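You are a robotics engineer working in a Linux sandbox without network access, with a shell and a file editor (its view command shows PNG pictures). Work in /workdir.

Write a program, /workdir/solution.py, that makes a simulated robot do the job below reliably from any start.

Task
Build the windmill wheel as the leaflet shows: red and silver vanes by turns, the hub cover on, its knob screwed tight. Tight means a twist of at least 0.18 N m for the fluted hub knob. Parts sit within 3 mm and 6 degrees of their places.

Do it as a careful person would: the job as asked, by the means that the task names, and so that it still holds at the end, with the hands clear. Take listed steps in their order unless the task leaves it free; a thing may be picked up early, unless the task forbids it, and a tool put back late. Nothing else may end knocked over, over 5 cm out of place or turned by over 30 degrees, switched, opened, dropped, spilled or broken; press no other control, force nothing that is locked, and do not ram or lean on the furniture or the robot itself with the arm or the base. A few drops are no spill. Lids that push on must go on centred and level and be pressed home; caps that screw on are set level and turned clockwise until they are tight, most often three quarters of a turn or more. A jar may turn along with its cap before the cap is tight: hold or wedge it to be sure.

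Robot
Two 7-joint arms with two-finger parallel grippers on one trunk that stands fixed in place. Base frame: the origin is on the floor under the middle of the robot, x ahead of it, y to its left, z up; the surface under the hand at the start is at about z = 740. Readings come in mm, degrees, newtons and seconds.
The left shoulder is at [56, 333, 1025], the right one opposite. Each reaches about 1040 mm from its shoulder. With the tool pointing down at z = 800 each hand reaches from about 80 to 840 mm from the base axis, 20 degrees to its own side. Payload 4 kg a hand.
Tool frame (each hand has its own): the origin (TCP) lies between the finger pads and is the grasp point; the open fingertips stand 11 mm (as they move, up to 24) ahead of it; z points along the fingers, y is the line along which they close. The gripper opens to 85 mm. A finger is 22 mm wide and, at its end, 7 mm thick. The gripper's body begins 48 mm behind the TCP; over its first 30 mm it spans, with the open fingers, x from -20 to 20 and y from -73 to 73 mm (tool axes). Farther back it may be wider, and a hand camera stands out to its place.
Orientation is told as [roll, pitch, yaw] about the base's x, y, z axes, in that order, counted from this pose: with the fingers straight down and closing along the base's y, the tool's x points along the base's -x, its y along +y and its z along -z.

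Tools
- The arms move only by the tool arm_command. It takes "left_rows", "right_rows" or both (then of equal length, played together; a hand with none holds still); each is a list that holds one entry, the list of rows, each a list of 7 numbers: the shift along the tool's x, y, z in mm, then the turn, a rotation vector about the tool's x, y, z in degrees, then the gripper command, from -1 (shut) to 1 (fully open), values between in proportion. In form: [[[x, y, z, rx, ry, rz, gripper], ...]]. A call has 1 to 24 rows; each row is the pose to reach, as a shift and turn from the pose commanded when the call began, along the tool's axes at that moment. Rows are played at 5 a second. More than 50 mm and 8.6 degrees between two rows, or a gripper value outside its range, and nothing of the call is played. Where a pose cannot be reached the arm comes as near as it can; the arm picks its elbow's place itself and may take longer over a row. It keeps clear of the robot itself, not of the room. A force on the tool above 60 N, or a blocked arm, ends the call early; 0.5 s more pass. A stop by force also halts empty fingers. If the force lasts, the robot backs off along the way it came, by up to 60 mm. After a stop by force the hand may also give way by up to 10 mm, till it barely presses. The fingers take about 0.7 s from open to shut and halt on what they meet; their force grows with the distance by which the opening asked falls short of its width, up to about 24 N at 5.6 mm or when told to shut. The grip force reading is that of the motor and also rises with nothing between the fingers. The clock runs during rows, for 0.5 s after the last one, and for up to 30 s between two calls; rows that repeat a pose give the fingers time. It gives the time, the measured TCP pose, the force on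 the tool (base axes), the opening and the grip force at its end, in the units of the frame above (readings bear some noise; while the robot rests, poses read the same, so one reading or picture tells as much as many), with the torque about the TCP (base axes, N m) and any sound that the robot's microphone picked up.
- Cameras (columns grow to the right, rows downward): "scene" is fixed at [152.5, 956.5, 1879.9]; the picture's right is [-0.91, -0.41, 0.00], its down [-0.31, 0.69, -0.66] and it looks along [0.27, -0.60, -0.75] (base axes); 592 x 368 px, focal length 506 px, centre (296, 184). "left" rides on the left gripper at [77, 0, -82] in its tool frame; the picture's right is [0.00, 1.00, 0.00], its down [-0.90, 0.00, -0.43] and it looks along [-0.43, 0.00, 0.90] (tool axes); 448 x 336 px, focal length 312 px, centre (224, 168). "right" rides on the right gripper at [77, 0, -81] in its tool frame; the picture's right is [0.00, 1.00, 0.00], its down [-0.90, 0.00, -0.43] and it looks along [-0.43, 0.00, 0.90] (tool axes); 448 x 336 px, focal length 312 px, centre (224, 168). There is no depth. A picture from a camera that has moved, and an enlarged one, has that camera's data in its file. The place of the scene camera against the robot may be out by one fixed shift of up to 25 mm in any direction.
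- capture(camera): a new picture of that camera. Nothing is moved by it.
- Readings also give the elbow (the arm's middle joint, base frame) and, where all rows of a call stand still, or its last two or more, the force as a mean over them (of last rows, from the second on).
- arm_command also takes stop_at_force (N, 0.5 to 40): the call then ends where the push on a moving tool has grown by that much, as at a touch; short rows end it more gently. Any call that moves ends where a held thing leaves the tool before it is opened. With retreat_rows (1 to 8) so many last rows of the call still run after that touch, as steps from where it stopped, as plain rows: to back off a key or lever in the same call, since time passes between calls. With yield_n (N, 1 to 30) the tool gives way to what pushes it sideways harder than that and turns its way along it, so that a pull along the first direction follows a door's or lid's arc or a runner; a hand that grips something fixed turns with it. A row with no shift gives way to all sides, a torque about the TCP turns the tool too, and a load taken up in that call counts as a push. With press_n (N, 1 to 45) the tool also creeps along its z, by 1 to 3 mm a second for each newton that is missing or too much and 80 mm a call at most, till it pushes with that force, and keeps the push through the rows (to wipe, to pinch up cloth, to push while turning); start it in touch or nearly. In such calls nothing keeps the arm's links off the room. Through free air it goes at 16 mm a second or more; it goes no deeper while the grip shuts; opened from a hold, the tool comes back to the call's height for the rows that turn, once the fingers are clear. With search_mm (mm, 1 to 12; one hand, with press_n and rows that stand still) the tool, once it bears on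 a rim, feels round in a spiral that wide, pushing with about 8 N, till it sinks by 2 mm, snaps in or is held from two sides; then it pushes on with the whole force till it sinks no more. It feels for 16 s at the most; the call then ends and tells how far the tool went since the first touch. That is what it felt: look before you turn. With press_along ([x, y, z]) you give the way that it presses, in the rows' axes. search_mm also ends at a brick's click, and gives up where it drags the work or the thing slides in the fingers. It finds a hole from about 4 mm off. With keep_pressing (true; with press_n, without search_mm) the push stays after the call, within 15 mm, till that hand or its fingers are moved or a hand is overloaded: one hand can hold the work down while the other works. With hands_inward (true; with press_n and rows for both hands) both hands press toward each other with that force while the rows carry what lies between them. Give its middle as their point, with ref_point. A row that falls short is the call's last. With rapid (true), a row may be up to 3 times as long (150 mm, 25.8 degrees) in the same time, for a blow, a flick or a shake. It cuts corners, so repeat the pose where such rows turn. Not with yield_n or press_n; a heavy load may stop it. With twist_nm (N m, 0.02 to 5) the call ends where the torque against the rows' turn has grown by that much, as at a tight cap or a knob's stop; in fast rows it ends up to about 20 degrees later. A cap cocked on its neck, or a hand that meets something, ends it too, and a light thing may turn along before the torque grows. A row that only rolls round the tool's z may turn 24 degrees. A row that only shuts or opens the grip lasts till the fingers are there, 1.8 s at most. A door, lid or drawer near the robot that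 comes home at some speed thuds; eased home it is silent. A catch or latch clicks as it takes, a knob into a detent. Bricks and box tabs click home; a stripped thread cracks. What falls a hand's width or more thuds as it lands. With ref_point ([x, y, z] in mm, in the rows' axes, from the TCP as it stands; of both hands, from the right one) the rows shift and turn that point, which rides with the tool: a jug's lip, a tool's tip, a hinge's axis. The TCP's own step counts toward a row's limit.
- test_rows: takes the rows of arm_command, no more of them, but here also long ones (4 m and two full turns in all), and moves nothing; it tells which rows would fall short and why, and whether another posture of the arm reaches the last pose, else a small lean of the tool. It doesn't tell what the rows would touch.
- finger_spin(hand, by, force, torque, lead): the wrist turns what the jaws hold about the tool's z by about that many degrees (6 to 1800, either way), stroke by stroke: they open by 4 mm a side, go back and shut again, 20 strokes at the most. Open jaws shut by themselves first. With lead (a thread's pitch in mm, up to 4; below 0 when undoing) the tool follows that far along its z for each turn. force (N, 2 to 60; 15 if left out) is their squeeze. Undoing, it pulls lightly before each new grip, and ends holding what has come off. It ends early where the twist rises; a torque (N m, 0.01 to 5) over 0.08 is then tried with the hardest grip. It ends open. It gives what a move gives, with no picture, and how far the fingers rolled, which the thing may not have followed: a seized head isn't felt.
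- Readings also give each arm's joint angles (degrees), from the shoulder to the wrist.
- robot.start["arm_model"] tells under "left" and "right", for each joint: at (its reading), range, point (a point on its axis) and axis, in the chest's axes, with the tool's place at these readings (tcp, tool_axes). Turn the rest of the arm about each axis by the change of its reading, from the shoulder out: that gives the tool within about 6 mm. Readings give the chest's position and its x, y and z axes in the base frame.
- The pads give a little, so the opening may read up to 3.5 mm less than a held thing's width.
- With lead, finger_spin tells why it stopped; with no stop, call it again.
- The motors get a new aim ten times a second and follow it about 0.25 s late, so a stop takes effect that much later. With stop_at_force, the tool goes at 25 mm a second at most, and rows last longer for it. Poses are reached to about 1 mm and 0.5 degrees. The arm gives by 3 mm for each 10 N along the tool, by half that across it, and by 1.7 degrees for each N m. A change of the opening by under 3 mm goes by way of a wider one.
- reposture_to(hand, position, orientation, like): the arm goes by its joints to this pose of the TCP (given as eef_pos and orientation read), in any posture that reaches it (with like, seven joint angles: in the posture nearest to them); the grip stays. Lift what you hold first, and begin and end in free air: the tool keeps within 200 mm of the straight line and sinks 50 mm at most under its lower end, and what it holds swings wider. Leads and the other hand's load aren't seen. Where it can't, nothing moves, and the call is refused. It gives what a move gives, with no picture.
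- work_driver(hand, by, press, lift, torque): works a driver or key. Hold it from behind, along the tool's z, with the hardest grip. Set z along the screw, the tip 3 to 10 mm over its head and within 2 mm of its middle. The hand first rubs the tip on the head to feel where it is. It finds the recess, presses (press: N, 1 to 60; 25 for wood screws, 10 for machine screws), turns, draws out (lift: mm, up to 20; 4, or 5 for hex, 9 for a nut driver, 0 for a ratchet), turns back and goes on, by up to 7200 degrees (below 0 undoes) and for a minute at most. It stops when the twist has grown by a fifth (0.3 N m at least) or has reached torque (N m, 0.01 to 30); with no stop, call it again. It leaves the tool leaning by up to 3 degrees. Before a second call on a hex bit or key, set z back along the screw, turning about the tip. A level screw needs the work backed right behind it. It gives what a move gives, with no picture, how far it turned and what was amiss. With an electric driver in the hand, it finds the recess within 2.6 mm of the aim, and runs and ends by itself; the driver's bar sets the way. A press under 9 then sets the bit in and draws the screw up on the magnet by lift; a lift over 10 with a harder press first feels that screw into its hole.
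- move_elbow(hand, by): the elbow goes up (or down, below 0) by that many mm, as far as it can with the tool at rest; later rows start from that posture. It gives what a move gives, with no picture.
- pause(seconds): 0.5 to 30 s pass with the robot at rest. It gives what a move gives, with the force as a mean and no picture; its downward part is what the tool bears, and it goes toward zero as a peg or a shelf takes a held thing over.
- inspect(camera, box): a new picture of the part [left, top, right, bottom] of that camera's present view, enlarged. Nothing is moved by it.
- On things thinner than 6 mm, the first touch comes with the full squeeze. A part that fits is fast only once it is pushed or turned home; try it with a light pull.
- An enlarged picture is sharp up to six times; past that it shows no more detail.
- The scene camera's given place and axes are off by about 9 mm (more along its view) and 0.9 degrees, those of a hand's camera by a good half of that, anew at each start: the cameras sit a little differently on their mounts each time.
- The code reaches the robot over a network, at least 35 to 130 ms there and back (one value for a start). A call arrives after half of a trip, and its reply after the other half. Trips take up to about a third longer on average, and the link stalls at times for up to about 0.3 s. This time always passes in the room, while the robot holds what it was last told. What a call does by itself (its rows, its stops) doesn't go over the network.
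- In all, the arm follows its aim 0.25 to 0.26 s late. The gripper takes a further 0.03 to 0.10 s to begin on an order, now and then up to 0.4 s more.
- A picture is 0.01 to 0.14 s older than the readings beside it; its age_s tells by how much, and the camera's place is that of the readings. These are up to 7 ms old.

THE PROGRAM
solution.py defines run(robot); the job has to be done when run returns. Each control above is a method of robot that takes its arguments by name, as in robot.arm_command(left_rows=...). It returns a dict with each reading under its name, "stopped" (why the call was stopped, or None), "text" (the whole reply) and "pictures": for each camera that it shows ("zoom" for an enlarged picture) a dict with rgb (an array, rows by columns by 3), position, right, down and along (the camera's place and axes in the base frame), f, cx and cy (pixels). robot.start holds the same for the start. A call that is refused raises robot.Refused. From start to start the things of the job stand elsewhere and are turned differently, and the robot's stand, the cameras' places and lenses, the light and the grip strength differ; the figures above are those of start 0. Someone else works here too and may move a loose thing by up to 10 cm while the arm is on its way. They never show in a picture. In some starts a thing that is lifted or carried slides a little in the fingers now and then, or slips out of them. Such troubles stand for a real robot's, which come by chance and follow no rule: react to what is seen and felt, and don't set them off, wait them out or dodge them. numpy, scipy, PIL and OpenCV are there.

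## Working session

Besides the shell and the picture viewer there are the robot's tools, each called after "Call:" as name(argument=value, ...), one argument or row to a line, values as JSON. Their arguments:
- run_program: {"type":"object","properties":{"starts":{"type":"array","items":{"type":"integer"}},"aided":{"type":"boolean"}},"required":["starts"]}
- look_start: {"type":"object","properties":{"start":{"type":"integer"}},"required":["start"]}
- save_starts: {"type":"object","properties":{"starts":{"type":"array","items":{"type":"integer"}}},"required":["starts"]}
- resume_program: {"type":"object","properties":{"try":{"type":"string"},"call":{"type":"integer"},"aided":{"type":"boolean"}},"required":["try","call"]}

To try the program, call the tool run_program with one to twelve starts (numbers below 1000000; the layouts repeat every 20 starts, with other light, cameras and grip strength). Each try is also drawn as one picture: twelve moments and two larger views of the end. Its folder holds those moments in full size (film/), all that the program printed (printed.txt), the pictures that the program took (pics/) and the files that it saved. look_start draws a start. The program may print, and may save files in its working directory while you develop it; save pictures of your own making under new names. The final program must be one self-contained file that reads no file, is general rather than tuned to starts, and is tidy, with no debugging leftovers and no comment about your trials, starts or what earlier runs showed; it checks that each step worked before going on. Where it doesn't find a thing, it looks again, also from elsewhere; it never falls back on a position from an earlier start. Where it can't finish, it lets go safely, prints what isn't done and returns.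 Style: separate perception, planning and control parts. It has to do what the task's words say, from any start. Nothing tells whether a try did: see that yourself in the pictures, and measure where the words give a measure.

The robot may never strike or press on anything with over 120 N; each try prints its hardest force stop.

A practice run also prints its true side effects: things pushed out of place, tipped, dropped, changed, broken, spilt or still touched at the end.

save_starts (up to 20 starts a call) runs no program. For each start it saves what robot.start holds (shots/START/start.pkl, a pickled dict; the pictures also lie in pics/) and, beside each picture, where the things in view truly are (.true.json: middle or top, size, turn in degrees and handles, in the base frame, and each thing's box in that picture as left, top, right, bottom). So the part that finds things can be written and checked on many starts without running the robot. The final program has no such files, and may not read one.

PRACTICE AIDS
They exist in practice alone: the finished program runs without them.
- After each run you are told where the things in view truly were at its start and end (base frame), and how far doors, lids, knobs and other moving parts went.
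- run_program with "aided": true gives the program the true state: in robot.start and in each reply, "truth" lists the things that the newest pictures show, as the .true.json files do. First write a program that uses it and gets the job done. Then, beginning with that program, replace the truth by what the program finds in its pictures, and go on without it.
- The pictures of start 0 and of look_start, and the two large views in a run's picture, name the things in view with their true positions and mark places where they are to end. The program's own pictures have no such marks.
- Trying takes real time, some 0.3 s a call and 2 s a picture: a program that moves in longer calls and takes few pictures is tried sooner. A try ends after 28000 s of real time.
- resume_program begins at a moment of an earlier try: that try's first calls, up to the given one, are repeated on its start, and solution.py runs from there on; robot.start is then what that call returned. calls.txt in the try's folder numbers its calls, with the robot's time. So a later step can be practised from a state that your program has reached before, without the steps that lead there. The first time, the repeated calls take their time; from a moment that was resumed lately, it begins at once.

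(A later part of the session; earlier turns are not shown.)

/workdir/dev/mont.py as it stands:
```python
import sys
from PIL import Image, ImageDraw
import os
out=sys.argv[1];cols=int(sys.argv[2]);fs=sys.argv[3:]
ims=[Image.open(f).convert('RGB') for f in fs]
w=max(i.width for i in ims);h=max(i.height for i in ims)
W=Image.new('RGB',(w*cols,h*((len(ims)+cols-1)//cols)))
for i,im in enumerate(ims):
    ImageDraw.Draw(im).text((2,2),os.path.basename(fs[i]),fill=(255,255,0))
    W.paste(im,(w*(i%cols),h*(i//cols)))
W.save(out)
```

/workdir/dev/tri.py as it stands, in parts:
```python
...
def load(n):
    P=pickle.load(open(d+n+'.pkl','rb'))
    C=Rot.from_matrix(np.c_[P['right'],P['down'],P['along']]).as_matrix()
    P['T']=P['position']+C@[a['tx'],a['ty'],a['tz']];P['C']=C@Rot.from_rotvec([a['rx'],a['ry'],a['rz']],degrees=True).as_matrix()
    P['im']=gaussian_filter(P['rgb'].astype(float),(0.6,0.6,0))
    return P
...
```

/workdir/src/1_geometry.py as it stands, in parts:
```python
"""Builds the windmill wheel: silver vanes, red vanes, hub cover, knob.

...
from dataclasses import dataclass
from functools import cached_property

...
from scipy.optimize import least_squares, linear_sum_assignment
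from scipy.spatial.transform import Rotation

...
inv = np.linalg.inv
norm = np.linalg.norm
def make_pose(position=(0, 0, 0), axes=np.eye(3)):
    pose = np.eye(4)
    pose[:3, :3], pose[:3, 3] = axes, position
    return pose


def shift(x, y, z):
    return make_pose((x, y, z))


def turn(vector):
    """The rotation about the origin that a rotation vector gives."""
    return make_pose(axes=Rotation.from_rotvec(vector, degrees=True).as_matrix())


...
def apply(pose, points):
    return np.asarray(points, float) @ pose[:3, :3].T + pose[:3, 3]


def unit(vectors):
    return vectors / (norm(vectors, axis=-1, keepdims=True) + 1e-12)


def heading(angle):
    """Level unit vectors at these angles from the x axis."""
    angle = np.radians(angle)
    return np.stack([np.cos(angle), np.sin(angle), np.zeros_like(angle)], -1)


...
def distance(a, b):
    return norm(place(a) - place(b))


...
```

```bash
cd /workdir && ls runs src && grep -v frame runs/008_start4/printed.txt | cut -c1-210 | head -135
```

```text
runs:
002_start4
003_start8
004_start8
005_start4
006_start4
007_start4
008_start4

src:
1_geometry.py
left [573.3  61.3 832.7] [  0.1   0.  180. ] [0.18, -0.11, -0.1] [-0.02, 0.01, 0.0] 47.5 217.5 R [0.0, -0.4, 0.4] []
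     knob [574.0, 61.0, 811.0] -117.0 0 [799.0, 823.0]
left [573.3  61.3 832.6] [  0.1   0.  180. ] [-0.02, 0.0, -0.07] [-0.04, -0.02, 0.0] 47.5 219.2 R [0.3, 0.2, -0.4] []
     knob [574.0, 61.0, 811.0] -117.0 0 [799.0, 823.0]
right move [461.32 -80.65 873.46] [   0.    40.  -128.5] err [ 0.2 -0.8  0.8] [-0.3  0.2 -0.3] [-19.3, 37.2, -52.7, 132.3, -32.3, -15.2, 67.5] [-0.5, -0.2, -0.2] 0.1 221.9
right move [498.68 -33.7  798.46] [   0.    40.  -128.5] err [ 0.4  1.3 -0.4] [ 0.3 -0.1  0.3] [-8.8, 53.8, -47.6, 125.2, -28.6, -26.5, 69.2] [-0.6, 0.3, 0.1] 0.1 224.0
   stopped stopped in row 15 (right hand): the force on the tool changed by as much as was asked; the commanded pose now lies on the row's line, as far along as the tool got ["stopped in row 15 (right hand): th
right move [498.68 -33.7  767.46] [   0.    40.  -128.5] err [0.  0.1 5.7] [ 0.3 -0.1  0.2] [-8.6, 58.4, -47.0, 125.3, -25.2, -30.1, 68.7] [0.9, 0.5, 0.6] 0.1 228.0
right [498.7 -33.5 773.1] [   0.2   40.7 -128.1] [-3.42, -3.24, 13.61] [0.01, 0.05, 0.02] 0.1 229.7 R [-3.1, -3.1, 13.5] []
left [573.5  60.8 832.9] [  0.2  -0.1 -39.8] [-0.1, 0.4, 1.1] [-0.02, -0.01, 0.0] 47.5 232.8 R [-4.6, -2.5, 15.4] []
left [573.9  61.8 832.9] [  0.3  -0.1 -39.9] [0.71, 0.4, -0.04] [0.05, 0.0, -0.05] 31.1 233.9 R [-3.9, -3.1, 15.9] []
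left [574.6  61.3 831.8] [ -0.2   0.5 140. ] [0.5, 0.1, 2.9] [0.0, 0.04, -0.04] 30.5 239.4 R [-3.1, -3.3, 16.1] []
     knob [574.0, 62.0, 811.0] 64.0 0 [799.0, 823.0]
left [574.5  61.2 832.2] [ -0.2   0.4 140. ] [0.15, 0.29, -0.05] [0.02, -0.03, -0.01] 47.0 240.8 R [-3.1, -3.4, 15.9] []
left [573.7  61.6 829.2] [  0.1  -0.1 -40. ] [-0.1, -0.1, 0.3] [0.03, -0.02, -0.01] 47.0 244.4 R [-5.2, -3.5, 15.9] []
left [573.8  62.2 828.4] [  0.1  -0.1 -40. ] [0.99, 0.24, 0.02] [0.03, -0.04, 0.0] 30.6 245.7 R [-2.7, -3.8, 15.4] []
left [573.6  62.3 827.7] [ -0.1   0.1 139.8] [3.1, 0.4, 0.2] [-0.07, 0.0, 0.03] 30.6 251.1 R [-2.7, -2.6, 14.3] []
     knob [573.0, 63.0, 810.0] -116.0 0 [798.0, 822.0]
left [572.7  61.5 829. ] [ -0.1   0.1 139.7] [0.87, 0.27, -0.42] [0.01, 0.0, 0.0] 47.2 252.2 R [-3.9, -3.8, 16.6] []
left [573.1  61.4 828.8] [ -0.1  -0.1 -39.8] [-0.4, 0.2, 0.7] [0.0, 0.0, -0.02] 47.2 255.8 R [-3.1, -2.9, 15.9] []
left [573.6  62.5 828.8] [  0.   -0.1 -39.8] [1.06, 1.67, 0.03] [-0.01, 0.01, -0.02] 30.4 257.1 R [-3.4, -3.0, 15.2] []
left [573.3  63.  828.2] [ -0.1   0.  139.8] [0.4, 3.2, -0.1] [-0.01, -0.01, 0.02] 30.4 262.6 R [-3.0, -3.3, 15.4] []
     knob [574.0, 63.0, 809.0] 64.0 0 [797.0, 821.0]
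left [572.6  61.4 828.4] [ -0.2   0.  139.8] [0.18, 0.69, -0.13] [0.02, -0.06, -0.04] 46.7 263.8 R [-3.1, -3.5, 16.9] []
left [573.7  62.2 829. ] [ -0.1   0.  -39.9] [0.5, -0.1, 0.4] [-0.05, -0.03, 0.0] 46.7 267.4 R [-2.3, -2.8, 14.8] []
left [574.2  62.2 828.9] [  0.2  -0.1 -39.9] [1.58, 0.77, -0.24] [0.01, -0.05, 0.01] 31.0 268.5 R [-3.4, -3.4, 16.1] []
left [573.1  63.2 828.2] [  0.   -0.1 139.7] [-1.1, 4.4, 0.8] [-0.09, -0.01, 0.03] 31.0 273.9 R [-3.9, -2.7, 14.9] []
     knob [574.0, 63.0, 809.0] -116.0 0 [797.0, 821.0]
left [572.8  63.2 828.4] [  0.   -0.1 139.7] [-0.13, 0.53, 0.11] [0.03, 0.04, 0.0] 46.7 275.4 R [-2.7, -2.8, 16.5] []
left [573.8  62.  828. ] [ -0.1   0.2 -39.8] [-0.4, 0.5, 0.1] [0.02, 0.0, 0.03] 46.7 279.0 R [-3.3, -2.0, 15.2] []
left [574.2  62.4 828.8] [  0.    0.2 -39.9] [0.37, 1.43, 0.0] [-0.03, 0.0, -0.02] 30.6 280.3 R [-2.7, -3.7, 15.6] []
left [573.6  63.1 828. ] [  0.    0.1 139.6] [0.0, 2.7, -0.3] [0.0, 0.02, 0.08] 30.6 285.8 R [-2.6, -3.1, 15.5] []
     knob [574.0, 63.0, 808.0] 64.0 0 [796.0, 820.0]
left [573.6  61.5 828.5] [  0.    0.1 140. ] [-0.39, 0.5, -0.39] [-0.01, -0.01, 0.02] 46.7 286.9 R [-2.3, -2.1, 15.0] []
left [573.7  61.7 828.2] [ -0.1   0.1 -39.7] [0.2, 0.4, 0.3] [-0.02, -0.01, 0.01] 46.7 290.7 R [-3.0, -2.4, 14.1] []
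left [574.4  62.4 828.8] [  0.    0.2 -39.9] [0.34, 1.33, 0.08] [0.05, -0.03, -0.01] 31.1 291.7 R [-2.5, -3.0, 15.2] []
left [573.6  62.7 828.3] [ -0.2  -0.1 140.1] [2.2, 4.0, -0.2] [-0.14, 0.06, 0.02] 30.9 297.2 R [-2.5, -2.6, 15.0] []
     knob [574.0, 63.0, 808.0] -116.0 0 [796.0, 820.0]
left [572.7  60.7 828.3] [ -0.1  -0.1 139.9] [0.33, 0.85, -0.21] [0.03, 0.01, -0.01] 46.8 298.2 R [-3.1, -2.6, 15.5] []
left [573.2  61.8 828.3] [  0.1  -0.2 -39.9] [0.6, 0.1, -0.3] [-0.01, -0.02, 0.03] 46.8 301.9 R [-0.9, -1.8, 15.3] []
left [574.6  62.3 828.9] [  0.2  -0.2 -39.8] [1.74, 0.41, 0.04] [0.1, -0.13, -0.07] 31.0 302.9 R [-1.6, -2.4, 14.9] []
left [573.2  63.2 828.3] [  0.1   0.  139.8] [-0.1, 5.2, 0.3] [-0.01, 0.01, 0.04] 31.0 308.4 R [-2.5, -2.1, 14.9] []
     knob [574.0, 63.0, 807.0] 64.0 0 [795.0, 819.0]
left [572.9  63.2 828.5] [  0.1   0.  139.7] [0.14, 0.29, -0.02] [0.0, 0.01, 0.0] 47.1 310.0 R [-1.6, -2.5, 14.9] []
left [573.7  61.4 828.3] [  0.1  -0.1 -39.7] [-0.1, 1.0, 0.9] [-0.03, 0.02, 0.01] 47.1 313.7 R [-1.2, -1.6, 14.6] []
left [574.1  62.6 829. ] [  0.2  -0.2 -39.9] [1.08, 0.8, 0.14] [0.01, -0.03, 0.0] 30.8 315.0 R [-1.8, -1.4, 14.9] []
left [573.7  63.  828.6] [ -0.2   0.1 140. ] [2.4, 3.0, 0.1] [0.0, -0.03, -0.02] 30.8 320.4 R [-1.4, -3.2, 15.3] []
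     knob [574.0, 63.0, 806.0] -116.0 0 [794.0, 818.0]
left [573.3  61.3 828.9] [ -0.2   0.1 140. ] [0.27, 0.63, 0.08] [-0.02, 0.0, 0.01] 46.7 321.5 R [-2.5, -1.9, 15.5] []
left [573.5  61.4 827.9] [  0.    0.1 -39.9] [-0.4, 1.2, 0.9] [-0.02, -0.05, 0.01] 46.7 325.2 R [-2.4, -1.6, 15.1] []
left [574.7  62.  829.5] [  0.2   0.  -39.9] [1.57, 0.83, 1.15] [0.05, -0.04, -0.01] 30.8 326.4 R [-1.6, -1.8, 14.7] []
left [573.5  63.5 828.7] [  0.2   0.1 140.1] [-0.1, 4.8, 4.3] [-0.04, 0.0, 0.03] 30.8 331.9 R [-1.4, -1.6, 15.2] []
     knob [574.0, 63.0, 806.0] 64.0 0 [794.0, 818.0]
left [573.2  63.5 828.8] [  0.2   0.1 140.1] [0.53, 0.15, -0.12] [-0.01, 0.02, -0.02] 46.8 333.8 R [-2.9, -2.2, 15.7] []
left [573.4  60.6 827.7] [  0.   -0.2 -39.9] [-0.2, 0.4, -1.0] [0.03, 0.0, -0.03] 46.8 337.5 R [-2.4, -1.8, 14.9] []
left [574.4  62.5 828.3] [  0.2  -0.3 -39.9] [1.3, 0.82, 0.01] [0.02, -0.05, -0.01] 30.9 338.9 R [-2.3, -1.0, 15.1] []
left [573.8  63.2 827.6] [  0.1   0.2 140. ] [1.3, 2.4, 0.8] [-0.01, 0.03, 0.01] 30.9 344.4 R [-2.7, -1.4, 15.2] []
     knob [574.0, 63.0, 805.0] -116.0 0 [793.0, 817.0]
left [573.3  61.5 828.8] [  0.1   0.2 140. ] [0.72, 0.53, -0.27] [0.02, -0.03, -0.04] 46.9 345.4 R [-1.4, -1.7, 15.4] []
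left [573.1  61.4 828.5] [  0.1  -0.1 -39.8] [-0.4, -0.3, -0.3] [-0.02, -0.01, -0.02] 46.9 349.1 R [-1.9, -1.9, 14.9] []
left [573.8  62.7 828.9] [  0.2  -0.1 -39.7] [0.21, 1.94, -0.11] [0.02, -0.06, 0.01] 30.7 350.4 R [-1.6, -2.5, 14.6] []
left [574.   62.8 828.4] [  0.    0.2 140. ] [-0.1, 1.7, 0.4] [-0.05, 0.0, 0.01] 30.7 355.9 R [-2.1, -1.5, 16.1] []
     knob [574.0, 63.0, 804.0] 64.0 0 [792.0, 816.0]
left [573.6  61.5 828.6] [  0.    0.3 140. ] [0.05, 0.38, 0.12] [0.0, -0.02, -0.02] 46.9 356.9 R [-1.6, -2.1, 14.9] []
left [573.5  61.6 828.2] [  0.2  -0.1 -39.8] [0.0, -0.2, 0.1] [0.04, 0.0, -0.02] 46.9 360.6 R [-1.8, -1.4, 15.9] []
left [574.3  62.4 828.9] [  0.5  -0.1 -39.8] [0.6, 1.45, 1.24] [0.09, -0.07, -0.01] 30.5 361.9 R [-2.7, -0.9, 15.2] []
left [573.7  63.3 828.5] [  0.2   0.2 139.9] [2.4, 3.7, 0.5] [-0.08, 0.04, 0.08] 30.5 367.3 R [-2.0, -1.6, 14.8] []
     knob [574.0, 63.0, 804.0] -116.0 0 [792.0, 816.0]
left [573.5  63.2 828.7] [  0.2   0.2 139.8] [0.36, 0.3, -0.09] [-0.03, 0.0, -0.02] 46.7 369.4 R [-1.6, -2.0, 14.8] []
left [572.7  60.8 828.6] [  0.1   0.  -39.9] [0.0, -0.2, 1.4] [0.0, 0.01, 0.02] 46.7 373.2 R [-1.0, -1.2, 14.4] []
left [573.9  63.1 828.9] [  0.3   0.  -39.9] [1.56, 1.25, 0.08] [-0.02, -0.04, 0.02] 30.9 374.2 R [-1.7, -1.9, 15.6] []
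left [574.   63.2 828.9] [  0.2   0.  -54.3] [1.8, 0.9, -0.2] [0.0, -0.01, -0.07] 30.9 375.5 R [-0.9, -1.0, 14.6] ['stopped in row 3 (left hand): the torque grew by the amount asked; the commanded pose is n']
     knob [574.0, 63.0, 804.0] -130.0 0 [792.0, 816.0]
left [574.   63.2 828.9] [  0.2   0.  -56.1] [0.4, -0.6, -0.1] [0.04, -0.02, 0.05] 30.9 376.9 R [-1.0, -0.9, 15.2] []
     knob [574.0, 63.0, 804.0] -132.0 0 [792.0, 816.0]
left [574.   63.2 828.9] [  0.2   0.  -58. ] [1.8, 0.0, -0.2] [0.15, -0.02, 0.0] 30.9 377.9 R [-0.5, -0.5, 15.8] []
     knob [574.0, 63.0, 804.0] -134.0 0 [792.0, 816.0]
left [574.   63.2 828.9] [  0.2  -0.1 -60. ] [0.0, 0.0, 0.2] [0.1, -0.01, 0.03] 30.9 378.9 R [-1.4, -1.2, 14.5] []
     knob [574.0, 63.0, 804.0] -136.0 0 [792.0, 816.0]
left [574.1  63.2 828.9] [  0.2  -0.1 -61.8] [0.6, 0.5, -0.1] [0.16, -0.05, 0.06] 30.9 380.0 R [-1.3, -1.4, 14.6] []
     knob [574.0, 63.0, 804.0] -138.0 0 [792.0, 816.0]
left [574.   63.2 828.9] [  0.2  -0.1 -63.7] [2.2, 0.0, 0.7] [-0.09, 0.07, 0.19] 30.9 381.0 R [-1.8, -2.5, 15.1] []
     knob [574.0, 63.0, 804.0] -139.0 0 [792.0, 816.0]
left [574.1  63.2 828.9] [  0.2  -0.1 -65.7] [0.8, 0.8, 0.8] [-0.12, 0.02, 0.25] 30.9 382.1 R [-2.1, -2.1, 15.5] []
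     knob [574.0, 63.0, 804.0] -141.0 0 [792.0, 816.0]
left [574.1  63.3 828.9] [  0.2  -0.1 -67.7] [2.0, 0.0, 0.5] [-0.09, -0.02, 0.25] 30.9 383.1 R [-2.4, -1.3, 14.6] []
     knob [574.0, 63.0, 804.0] -143.0 0 [792.0, 816.0]
left [574.1  63.3 828.8] [  0.2  -0.2 -69.7] [2.0, -0.1, 0.3] [0.08, 0.04, 0.15] 30.9 384.2 R [-1.8, -0.9, 14.6] []
     knob [574.0, 63.0, 804.0] -145.0 0 [792.0, 816.0]
left [574.1  63.3 828.8] [  0.2  -0.2 -71.6] [0.8, -0.3, -0.1] [-0.1, -0.04, 0.32] 30.9 385.2 R [-2.2, -2.4, 15.1] []
     knob [574.0, 63.0, 804.0] -147.0 0 [792.0, 816.0]
left [574.1  63.2 828.8] [  0.2   0.1 -73.7] [1.9, 0.3, 0.8] [-0.03, 0.07, 0.35] 30.9 386.3 R [-1.9, -1.9, 16.1] []
     knob [574.0, 63.0, 804.0] -149.0 0 [792.0, 816.0]
left [574.1  63.3 828.8] [  0.2   0.1 -75.4] [2.0, 0.3, 0.0] [-0.03, -0.11, 0.37] 30.9 387.3 R [-2.5, -1.9, 15.5] []
     knob [574.0, 63.0, 804.0] -151.0 0 [792.0, 816.0]
left [574.1  63.3 828.8] [  0.2  -0.  -77.4] [0.8, -0.2, -0.2] [0.02, 0.06, 0.28] 30.9 388.4 R [-2.2, -0.5, 15.2] []
     knob [574.0, 63.0, 804.0] -152.0 0 [792.0, 816.0]
left [574.1  63.4 828.8] [  0.2   0.1 -79.4] [1.0, 0.5, -0.5] [0.05, -0.11, 0.45] 30.9 389.4 R [-1.1, -2.2, 14.9] []
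     knob [574.0, 63.0, 804.0] -154.0 0 [792.0, 816.0]
left [574.1  63.5 828.8] [  0.2   0.  -81.3] [-0.4, -0.3, 3.2] [0.08, -0.11, 0.43] 30.9 390.5 R [-1.7, -1.6, 14.6] []
     knob [574.0, 63.0, 804.0] -156.0 0 [792.0, 816.0]
left [574.1  63.6 828.8] [  0.2   0.1 -83.2] [1.1, 0.5, 0.0] [0.07, -0.11, 0.45] 31.1 391.5 R [-2.2, -1.6, 15.6] []
     knob [574.0, 63.0, 804.0] -157.0 0 [792.0, 816.0]
left [574.3  63.6 828.8] [  0.3   0.1 -85.1] [-1.0, 2.2, 0.9] [-0.03, 0.07, 0.5] 31.1 392.6 R [-2.3, -1.0, 15.5] []
     knob [574.0, 63.0, 804.0] -158.0 0 [792.0, 816.0]
left [574.6  63.5 828.9] [  0.3   0.1 -87.2] [0.7, -0.2, -0.8] [0.08, -0.03, 0.53] 31.1 393.6 R [-2.6, -0.9, 14.8] []
     knob [574.0, 63.0, 804.0] -160.0 0 [792.0, 816.0]
left [574.6  63.6 828.9] [  0.3   0.2 -89.1] [2.5, 0.2, -0.5] [-0.02, 0.03, 0.53] 31.1 394.7 R [-1.4, -1.2, 14.8] []
     knob [574.0, 63.0, 804.0] -161.0 0 [792.0, 816.0]
left [574.8  63.6 828.9] [  0.3   0.2 -90.9] [2.6, -0.3, -0.2] [-0.02, -0.16, 0.64] 31.1 395.7 R [-2.5, -1.1, 14.4] []
     knob [575.0, 63.0, 804.0] -162.0 0 [792.0, 816.0]
left [574.9  63.8 828.9] [  0.3   0.2 -93. ] [1.9, -0.4, -0.2] [0.12, 0.3, 0.52] 31.1 396.8 R [-1.6, -1.5, 14.8] []
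     knob [575.0, 63.0, 804.0] -164.0 0 [792.0, 816.0]
left [575.   63.8 828.8] [  0.3   0.2 -94.8] [2.3, -0.2, -0.2] [-0.04, 0.07, 0.71] 31.8 397.8 R [-1.8, -1.2, 14.5] []
     knob [575.0, 63.0, 804.0] -165.0 0 [792.0, 816.0]
left [575.   64.  828.8] [  0.4   0.3 -97.1] [2.5, 0.2, 0.0] [-0.03, -0.2, 0.56] 31.8 398.9 R [-1.0, -1.4, 16.2] []
     knob [575.0, 62.0, 804.0] -165.0 0 [792.0, 816.0]
left [575.1  63.7 828.8] [  0.4   0.  -98.9] [3.2, 0.5, 0.4] [-0.05, -0.22, 0.55] 31.8 400.0 R [-1.9, -1.3, 15.5] []
     knob [575.0, 62.0, 804.0] -166.0 0 [792.0, 816.0]
left [575.   63.3 828.8] [   0.5    0.2 -101.1] [3.7, -1.0, 0.4] [-0.03, -0.34, 0.5] 32.2 401.0 R [-2.1, -1.7, 15.7] []
     knob [575.0, 62.0, 804.0] -166.0 0 [792.0, 816.0]
left [575.1  63.5 828.8] [   0.4    0.2 -103.3] [4.7, -1.2, -0.1] [-0.06, -0.06, 0.5] 32.2 402.1 R [-2.6, -1.3, 15.6] []
     knob [575.0, 62.0, 804.0] -166.0 0 [792.0, 816.0]
left [575.1  63.6 828.6] [   0.3    0.1 -105.5] [4.2, 1.7, 0.2] [-0.01, 0.0, 0.36] 32.2 403.1 R [-2.1, -2.0, 15.6] []
     knob [575.0, 63.0, 804.0] -166.0 0 [792.0, 816.0]
left [575.3  63.8 828.5] [   0.4    0.2 -107.4] [3.2, 1.5, 0.9] [0.06, -0.01, 0.42] 32.2 404.2 R [-2.7, -0.6, 14.3] []
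     knob [575.0, 63.0, 804.0] -166.0 0 [792.0, 816.0]
left [575.3  63.8 828.5] [   0.4    0.5 -109.3] [5.4, 1.0, 0.1] [-0.02, -0.11, 0.45] 32.2 405.3 R [-2.7, -1.4, 16.6] []
     knob [575.0, 63.0, 804.0] -166.0 0 [792.0, 816.0]
left [575.3  63.6 828.5] [   0.4    0.2 -111.3] [3.7, -0.1, 0.5] [0.13, 0.09, 0.28] 32.2 406.3 R [-2.0, -0.8, 14.3] []
     knob [575.0, 63.0, 804.0] -167.0 0 [792.0, 816.0]
left [575.1  63.4 828.6] [   0.4    0.3 -113.4] [2.5, 0.0, -0.2] [-0.01, -0.26, 0.27] 31.6 407.4 R [-1.5, -1.9, 14.7] []
     knob [575.0, 63.0, 804.0] -167.0 0 [792.0, 816.0]
left [573.7  63.2 828.7] [   0.2    0.3 -114.2] [1.1, 0.24, -0.02] [0.04, 0.02, 0.0] 47.4 408.4 R [-2.0, -1.1, 14.9] []
left move [573.7  63.2 888.7] None err [-0.2  0.3  0.7] [-0.   0.   0.1] [59.0, 62.2, 77.9, 72.2, -59.9, 87.6, -56.2] [-0.2, 0.4, 0.3] 47.4 410.3
```

```bash
cd /workdir && python dev/mont.py v/a.png 3 runs/008_start4/{a0,a1,a2,r0,r1,r2,a3}.png; ls runs/008_start4/film
```

```text
00_169s.png
01_179s.png
02_199s.png
03_210s.png
04_234s.png
05_251s.png
06_286s.png
07_302s.png
08_337s.png
09_356s.png
10_396s.png
11_414s.png
```

View /workdir/v/a.png

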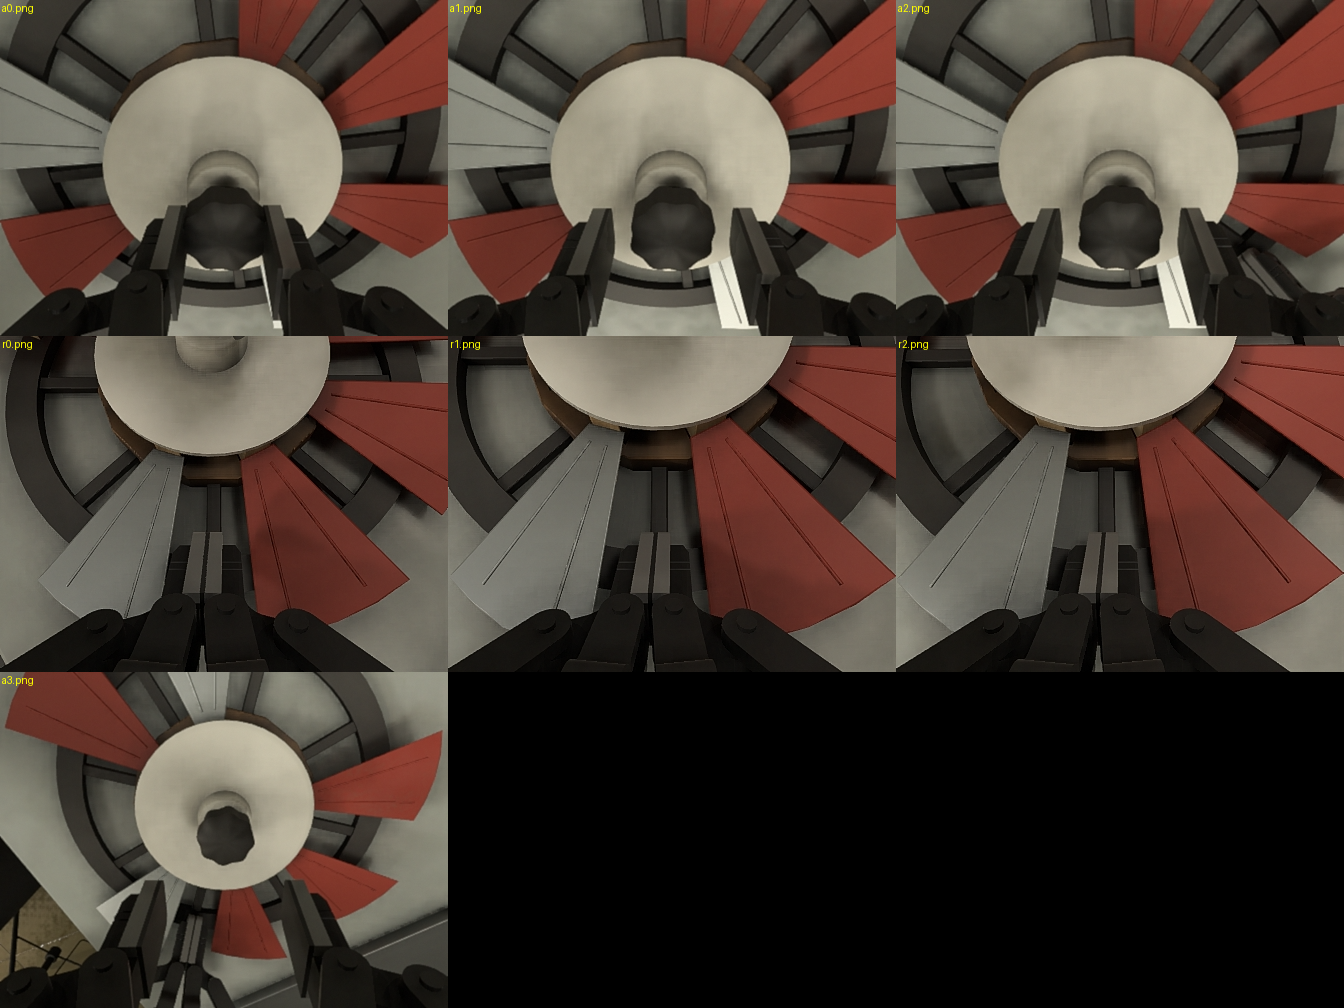

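View /workdir/runs/008_start4/film.png

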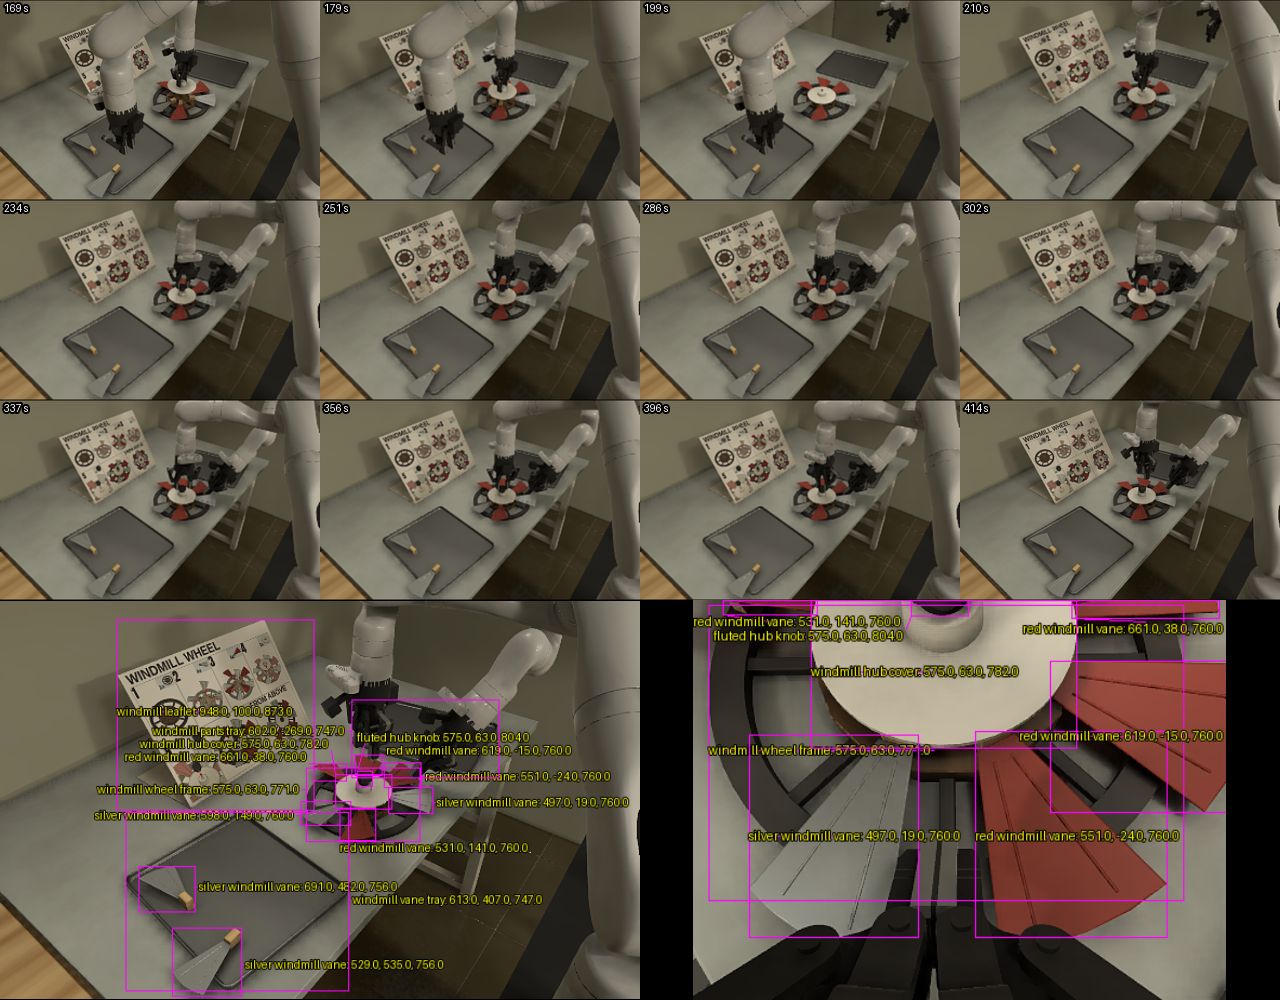

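```bash
cd /workdir
cat > src/2_models.py <<'EOF'

# =============================================================================
# Part models
# =============================================================================

TABLE = 740.0
TRAY_RIM = TABLE + 14

# Heights in the wheel count from its foot.
RING_TOP, RING_MIDDLE = 8.0, 114.0
POCKET_FLOOR, POCKET_MIDDLE, HUB_TOP = 8.0, 46.0, 16.0
COVER_SEAT, KNOB_SEAT, THREAD_START, STUD_TOP = 32.0, 52.0, 59.0, 63.0
THREAD_PITCH = 1.25

# A tone tells how the inner side of an edge differs from what lies around it:
# in which colour channel, and whether it is higher (1), lower (-1) or either.
LIGHTNESS, REDNESS, YELLOWNESS = range(3)
TONES = [(LIGHTNESS, -1), (LIGHTNESS, 1), (LIGHTNESS, 0), (REDNESS, 1), (YELLOWNESS, 1)]
DARK, BRIGHT, GREY, RED, WOOD = range(len(TONES))

# Points along edges, each with the edge's direction and its two faces' normals.
Edges = namedtuple("Edges", "points along face side tone")


@dataclass(eq=False)
class Shape:
    """The edges by which a thing is seen and the convex solids that it fills."""
    name: str
    edges: Edges
    solids: list
    period: float = 360.0  # the turn after which it looks the same, 0 if round

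    @cached_property
    def radius(self):
        return norm(self.edges.points, axis=1).max()

    @cached_property
    def sparse_edges(self):
        chosen = np.unique(np.linspace(0, len(self.edges.tone) - 1, 140).astype(int))
        return Edges(*(column[chosen] for column in self.edges))


@dataclass(eq=False)
class Thing:
    shape: Shape
    pose: np.ndarray

    @property
    def points(self):
        return apply(self.pose, self.shape.edges.points)

    def heights_over_faces(self, points):
        local = apply(inv(self.pose), points)
        return [local @ solid[:, :3].T + solid[:, 3] for solid in self.shape.solids]

    def contains(self, points, margin=0.0):
        return np.any([h.max(-1) < margin for h in self.heights_over_faces(points)], axis=0)

    def touches(self, other, margin):
        if distance(self.pose, other.pose) > self.shape.radius + other.shape.radius + margin:
            return False
        return (self.contains(other.points, margin).any()
                or other.contains(self.points, margin).any())

    def hides(self, eye, points, margin):
        hidden = np.zeros(len(points), bool)
        for start, end in zip(self.heights_over_faces(eye), self.heights_over_faces(points)):
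            start, end = start - margin, end - margin
            crossing = np.abs(start) / (np.abs(start - end) + 1e-9)
            enters = np.where(start > 0, np.where(end > 0, 2, crossing), 0).max(1)
            leaves = np.where(end > 0, np.minimum(crossing, 1), 1).min(1)
            hidden |= enters < leaves
        return hidden


def join(edge_sets):
    return Edges(*(np.concatenate(column) for column in zip(*edge_sets)))


def moved(pose, edges):
    axes = pose[:3, :3].T
    return Edges(apply(pose, edges.points), edges.along @ axes, edges.face @ axes,
                 edges.side @ axes, edges.tone)


def edge(start, end, face, side, tone, spacing):
    start, end = np.asarray(start, float), np.asarray(end, float)
    count = max(1, round(norm(end - start) / spacing))
    points = start + np.outer((np.arange(count) + 0.5) / count, end - start)
    vectors = (np.tile(vector, (count, 1)) for vector in (unit(end - start), face, side))
    return Edges(points, *vectors, np.full(count, tone))


def rim(outline, height, tone, spacing, face=Z):
    """The edges round a level face: anticlockwise for a body, clockwise for a hole."""
    corners = outline + height * Z
    return join(edge(a, b, face, unit(np.cross(b - a, Z)), tone, spacing)
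                for a, b in zip(corners, np.roll(corners, -1, 0)))


def prism(outline, bottom, top, tone, spacing):
    """The edges of an upright prism; only sharp corners give upright edges."""
    sides = unit(np.cross(np.roll(outline, -1, 0) - outline, Z))
    uprights = [edge(corner + bottom * Z, corner + top * Z, before, after, tone, spacing)
                for corner, before, after in zip(outline, np.roll(sides, 1, 0), sides)
                if before @ after < 0.5 and top - bottom > spacing]
    return join([rim(outline, top, tone, spacing),
                 rim(outline, bottom, tone, spacing, -Z), *uprights])


def printed(outline, tone, spacing):
    """The edges of a flat figure, which show from every side."""
    edges = rim(outline, 0, tone, spacing)
    return edges._replace(side=0.01 * edges.side - Z)


def solid(outline, bottom, top, pose=np.eye(4)):
    corners = np.vstack([outline + bottom * Z, outline + top * Z])
    return np.unique(ConvexHull(apply(pose, corners)).equations.round(5), axis=0)


def circle(radius, corners):
    return np.reshape(radius, (-1, 1)) * heading((np.arange(corners) + 0.5) * 360 / corners)


def polygon(*corners):
    return np.array([(x, y, 0) for x, y in corners], float)


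def rectangle(x0, x1, y0, y1):
    return polygon((x0, y0), (x1, y0), (x1, y1), (x0, y1))


def wheel_shape():
    """The frame, with a pocket on its x axis."""
    spoke = join(edge((74, 4 * way, 6), (100, 4 * way, 6), Z, way * Y, DARK, 6) for way in (-1, 1))
    pocket = rim(rectangle(32.9, 59.3, -8.25, 8.25)[::-1], HUB_TOP, BRIGHT, 5)
    sector = join([pocket, moved(turn(22.5 * Z), spoke)])
    edges = [rim(circle(123.05, 96), RING_TOP, DARK, 8), rim(circle(123.05, 96), 0, DARK, 8, -Z),
             rim(circle(105.1, 64)[::-1], RING_TOP, DARK, 10),
             rim(circle(66.3, 16), HUB_TOP, WOOD, 6),
             *(moved(turn(45 * k * Z), sector) for k in range(8))]
    solids = [solid(circle(122, 32), 0, 5), solid(circle(66.3, 16), 0, HUB_TOP),
              solid(circle(4.3, 8), 0, STUD_TOP)]
    return Shape("wheel frame", join(edges), solids, 45)


def vane_shape(name, tone):
    """A vane, counted from the foot of its wooden block, with x along the blade."""
    block = rectangle(-12, 12, -7, 7)
    tip = [(99.8 - 5.5 * share ** 2, 35.15 * share) for share in np.linspace(-1, 1, 7)]
    blade = polygon((12, -9.37), *tip, (12, 9.37))
    pitched = shift(0, 0, 14.5) @ turn(14.44 * X)
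    edges = join([prism(block, 0, 24, WOOD, 3), moved(pitched, printed(blade, tone, 3))])
    x, z = edges.points[:, 0], edges.points[:, 2]
    free = (np.abs(x - 12) > 0.1) | (z > 17)
    solids = [solid(block, 0, 24), solid(blade, -0.6, 0.6, pitched)]
    return Shape(name, Edges(*(column[free] for column in edges)), solids)


def cover_shape():
    plate, boss = circle(60.1, 72), circle(16.6, 24)
    edges = [prism(plate, 0, 3.3, BRIGHT, 5), rim(boss, 20, GREY, 5),
             rim(circle(4.5, 12)[::-1], 20, BRIGHT, 3)]
    return Shape("hub cover", join(edges), [solid(plate[::3], 0, 3.3), solid(boss, 0, 20)], 0)


def knob_shape():
    """The knob, with a flute on its x axis."""
    head, collar = circle(np.tile([15.1, 15.9, 15.9, 15.1], 8), 32), circle(10, 16)
    edges = [prism(head, 10, 24, DARK, 2), rim(collar, 0, DARK, 4, -Z)]
    return Shape("knob", join(edges), [solid(head[::4], 10, 24), solid(collar, 0, 10)], 45)


def leaflet_shape():
    """The leaning sheet, counted from the middle of its foot, with x to its back."""
    sheet = rectangle(-210, 210, 0, 297)
    figures = [(126, 63, 52, 52), (-25, 69, 58, 44), (-152, 187, 45, 34)]
    edges = [printed(sheet, BRIGHT, 10)]
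    edges += [printed(circle(1, 24) * (a, b, 0) + (x, y, 0), DARK, 20) for x, y, a, b in figures]
    leaning = turn(-90 * Z) @ turn(63 * X)
    profile = polygon((0, 0), (193, 0), (135, 265))
    return Shape("leaflet", moved(leaning, join(edges)), [solid(profile, -210, 210, turn(90 * X))])


def fingertip(opening):
    """How far the fingertips stand ahead of the TCP."""
    return np.interp(opening, [21, 42, 64, 85], [24, 22.2, 18, 10.8])


@lru_cache(maxsize=None)
def hand_shape(opening, with_body=True):
    """The gripper in its tool frame, from profiles in the plane of the fingers."""
    gap, tip = opening / 2, fingertip(opening)
    pad = rectangle(gap, gap + 7.5, tip - 38, tip)
    back = polygon((gap + 5, tip - 50), (gap + 25, tip - 50), (gap + 13, tip - 19),
                   (gap + 5, tip - 19))
    links = polygon((5, -85), (55 + gap / 2.4, -85), (gap + 33, tip - 52), (gap + 14, tip - 37),
                    (gap + 1, tip - 37))
    profiles = [(outline * (way, 1, 1), -half, half) for way in (-1, 1)
                for outline, half in ((pad, 11), (back, 10), (links, 20))]
    if with_body:
        profiles += [(rectangle(-46, 46, -330, -78), -46, 46),
                     (rectangle(-52, 52, -125, -70), 46, 104)]
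    upright = make_pose(axes=np.column_stack([Y, Z, X]))
    edges = moved(upright, join(prism(*profile, DARK, 8) for profile in profiles))
    return Shape("hand", edges, [solid(*profile, upright) for profile in profiles])


WHEEL, COVER, KNOB, LEAFLET = wheel_shape(), cover_shape(), knob_shape(), leaflet_shape()
SILVER_VANE, RED_VANE = vane_shape("silver vane", GREY), vane_shape("red vane", RED)
VANES = (SILVER_VANE, RED_VANE)

EOF
sed -i 's/^from functools import cached_property/from functools import cached_property, lru_cache/; s/^from scipy.spatial.transform import Rotation/from scipy.spatial import ConvexHull\nfrom scipy.spatial.transform import Rotation/' src/1_geometry.py
python - <<'EOF'
import pickle
s=pickle.load(open('/workdir/shots/3/start.pkl','rb'))
print({k:v for k,v in s['pictures']['left'].items() if k!='rgb'}, s['pictures']['left']['rgb'].dtype)
import json;print(json.load(open('/workdir/shots/3/pics/000_left.true.json'))['things'][0])
print(sorted({(round(pickle.load(open(f'/workdir/shots/{i}/start.pkl','rb'))['pictures']['left']['f'],1)) for i in range(20)}))
EOF
python dev/mont.py v/a.png 3 runs/003_start8/{k0,k1,g0,g3}.png runs/006_start4/{k4,s3,k1,k2,k3}.png
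```

```text
{'position': array([ 357.1,  149.9, 1150.4]), 'right': array([1.0e-04, 1.0e+00, 1.5e-03]), 'down': array([ 9.022e-01, -7.000e-04,  4.315e-01]), 'along': array([ 0.4315,  0.0012, -0.9022]), 'f': 312.5, 'cx': 224.0, 'cy': 168.0, 'age_s': 0.055} uint8
{'name': 'windmill wheel frame', 'centre': [664.0, -94.0, 771.0], 'size': [246.0, 246.0, 63.0], 'yaw': -174.0, 'tilt': 0, 'foot_top_z': [740.0, 803.0], 'box': [0, 158, 153, 281]}
[312.5]
```

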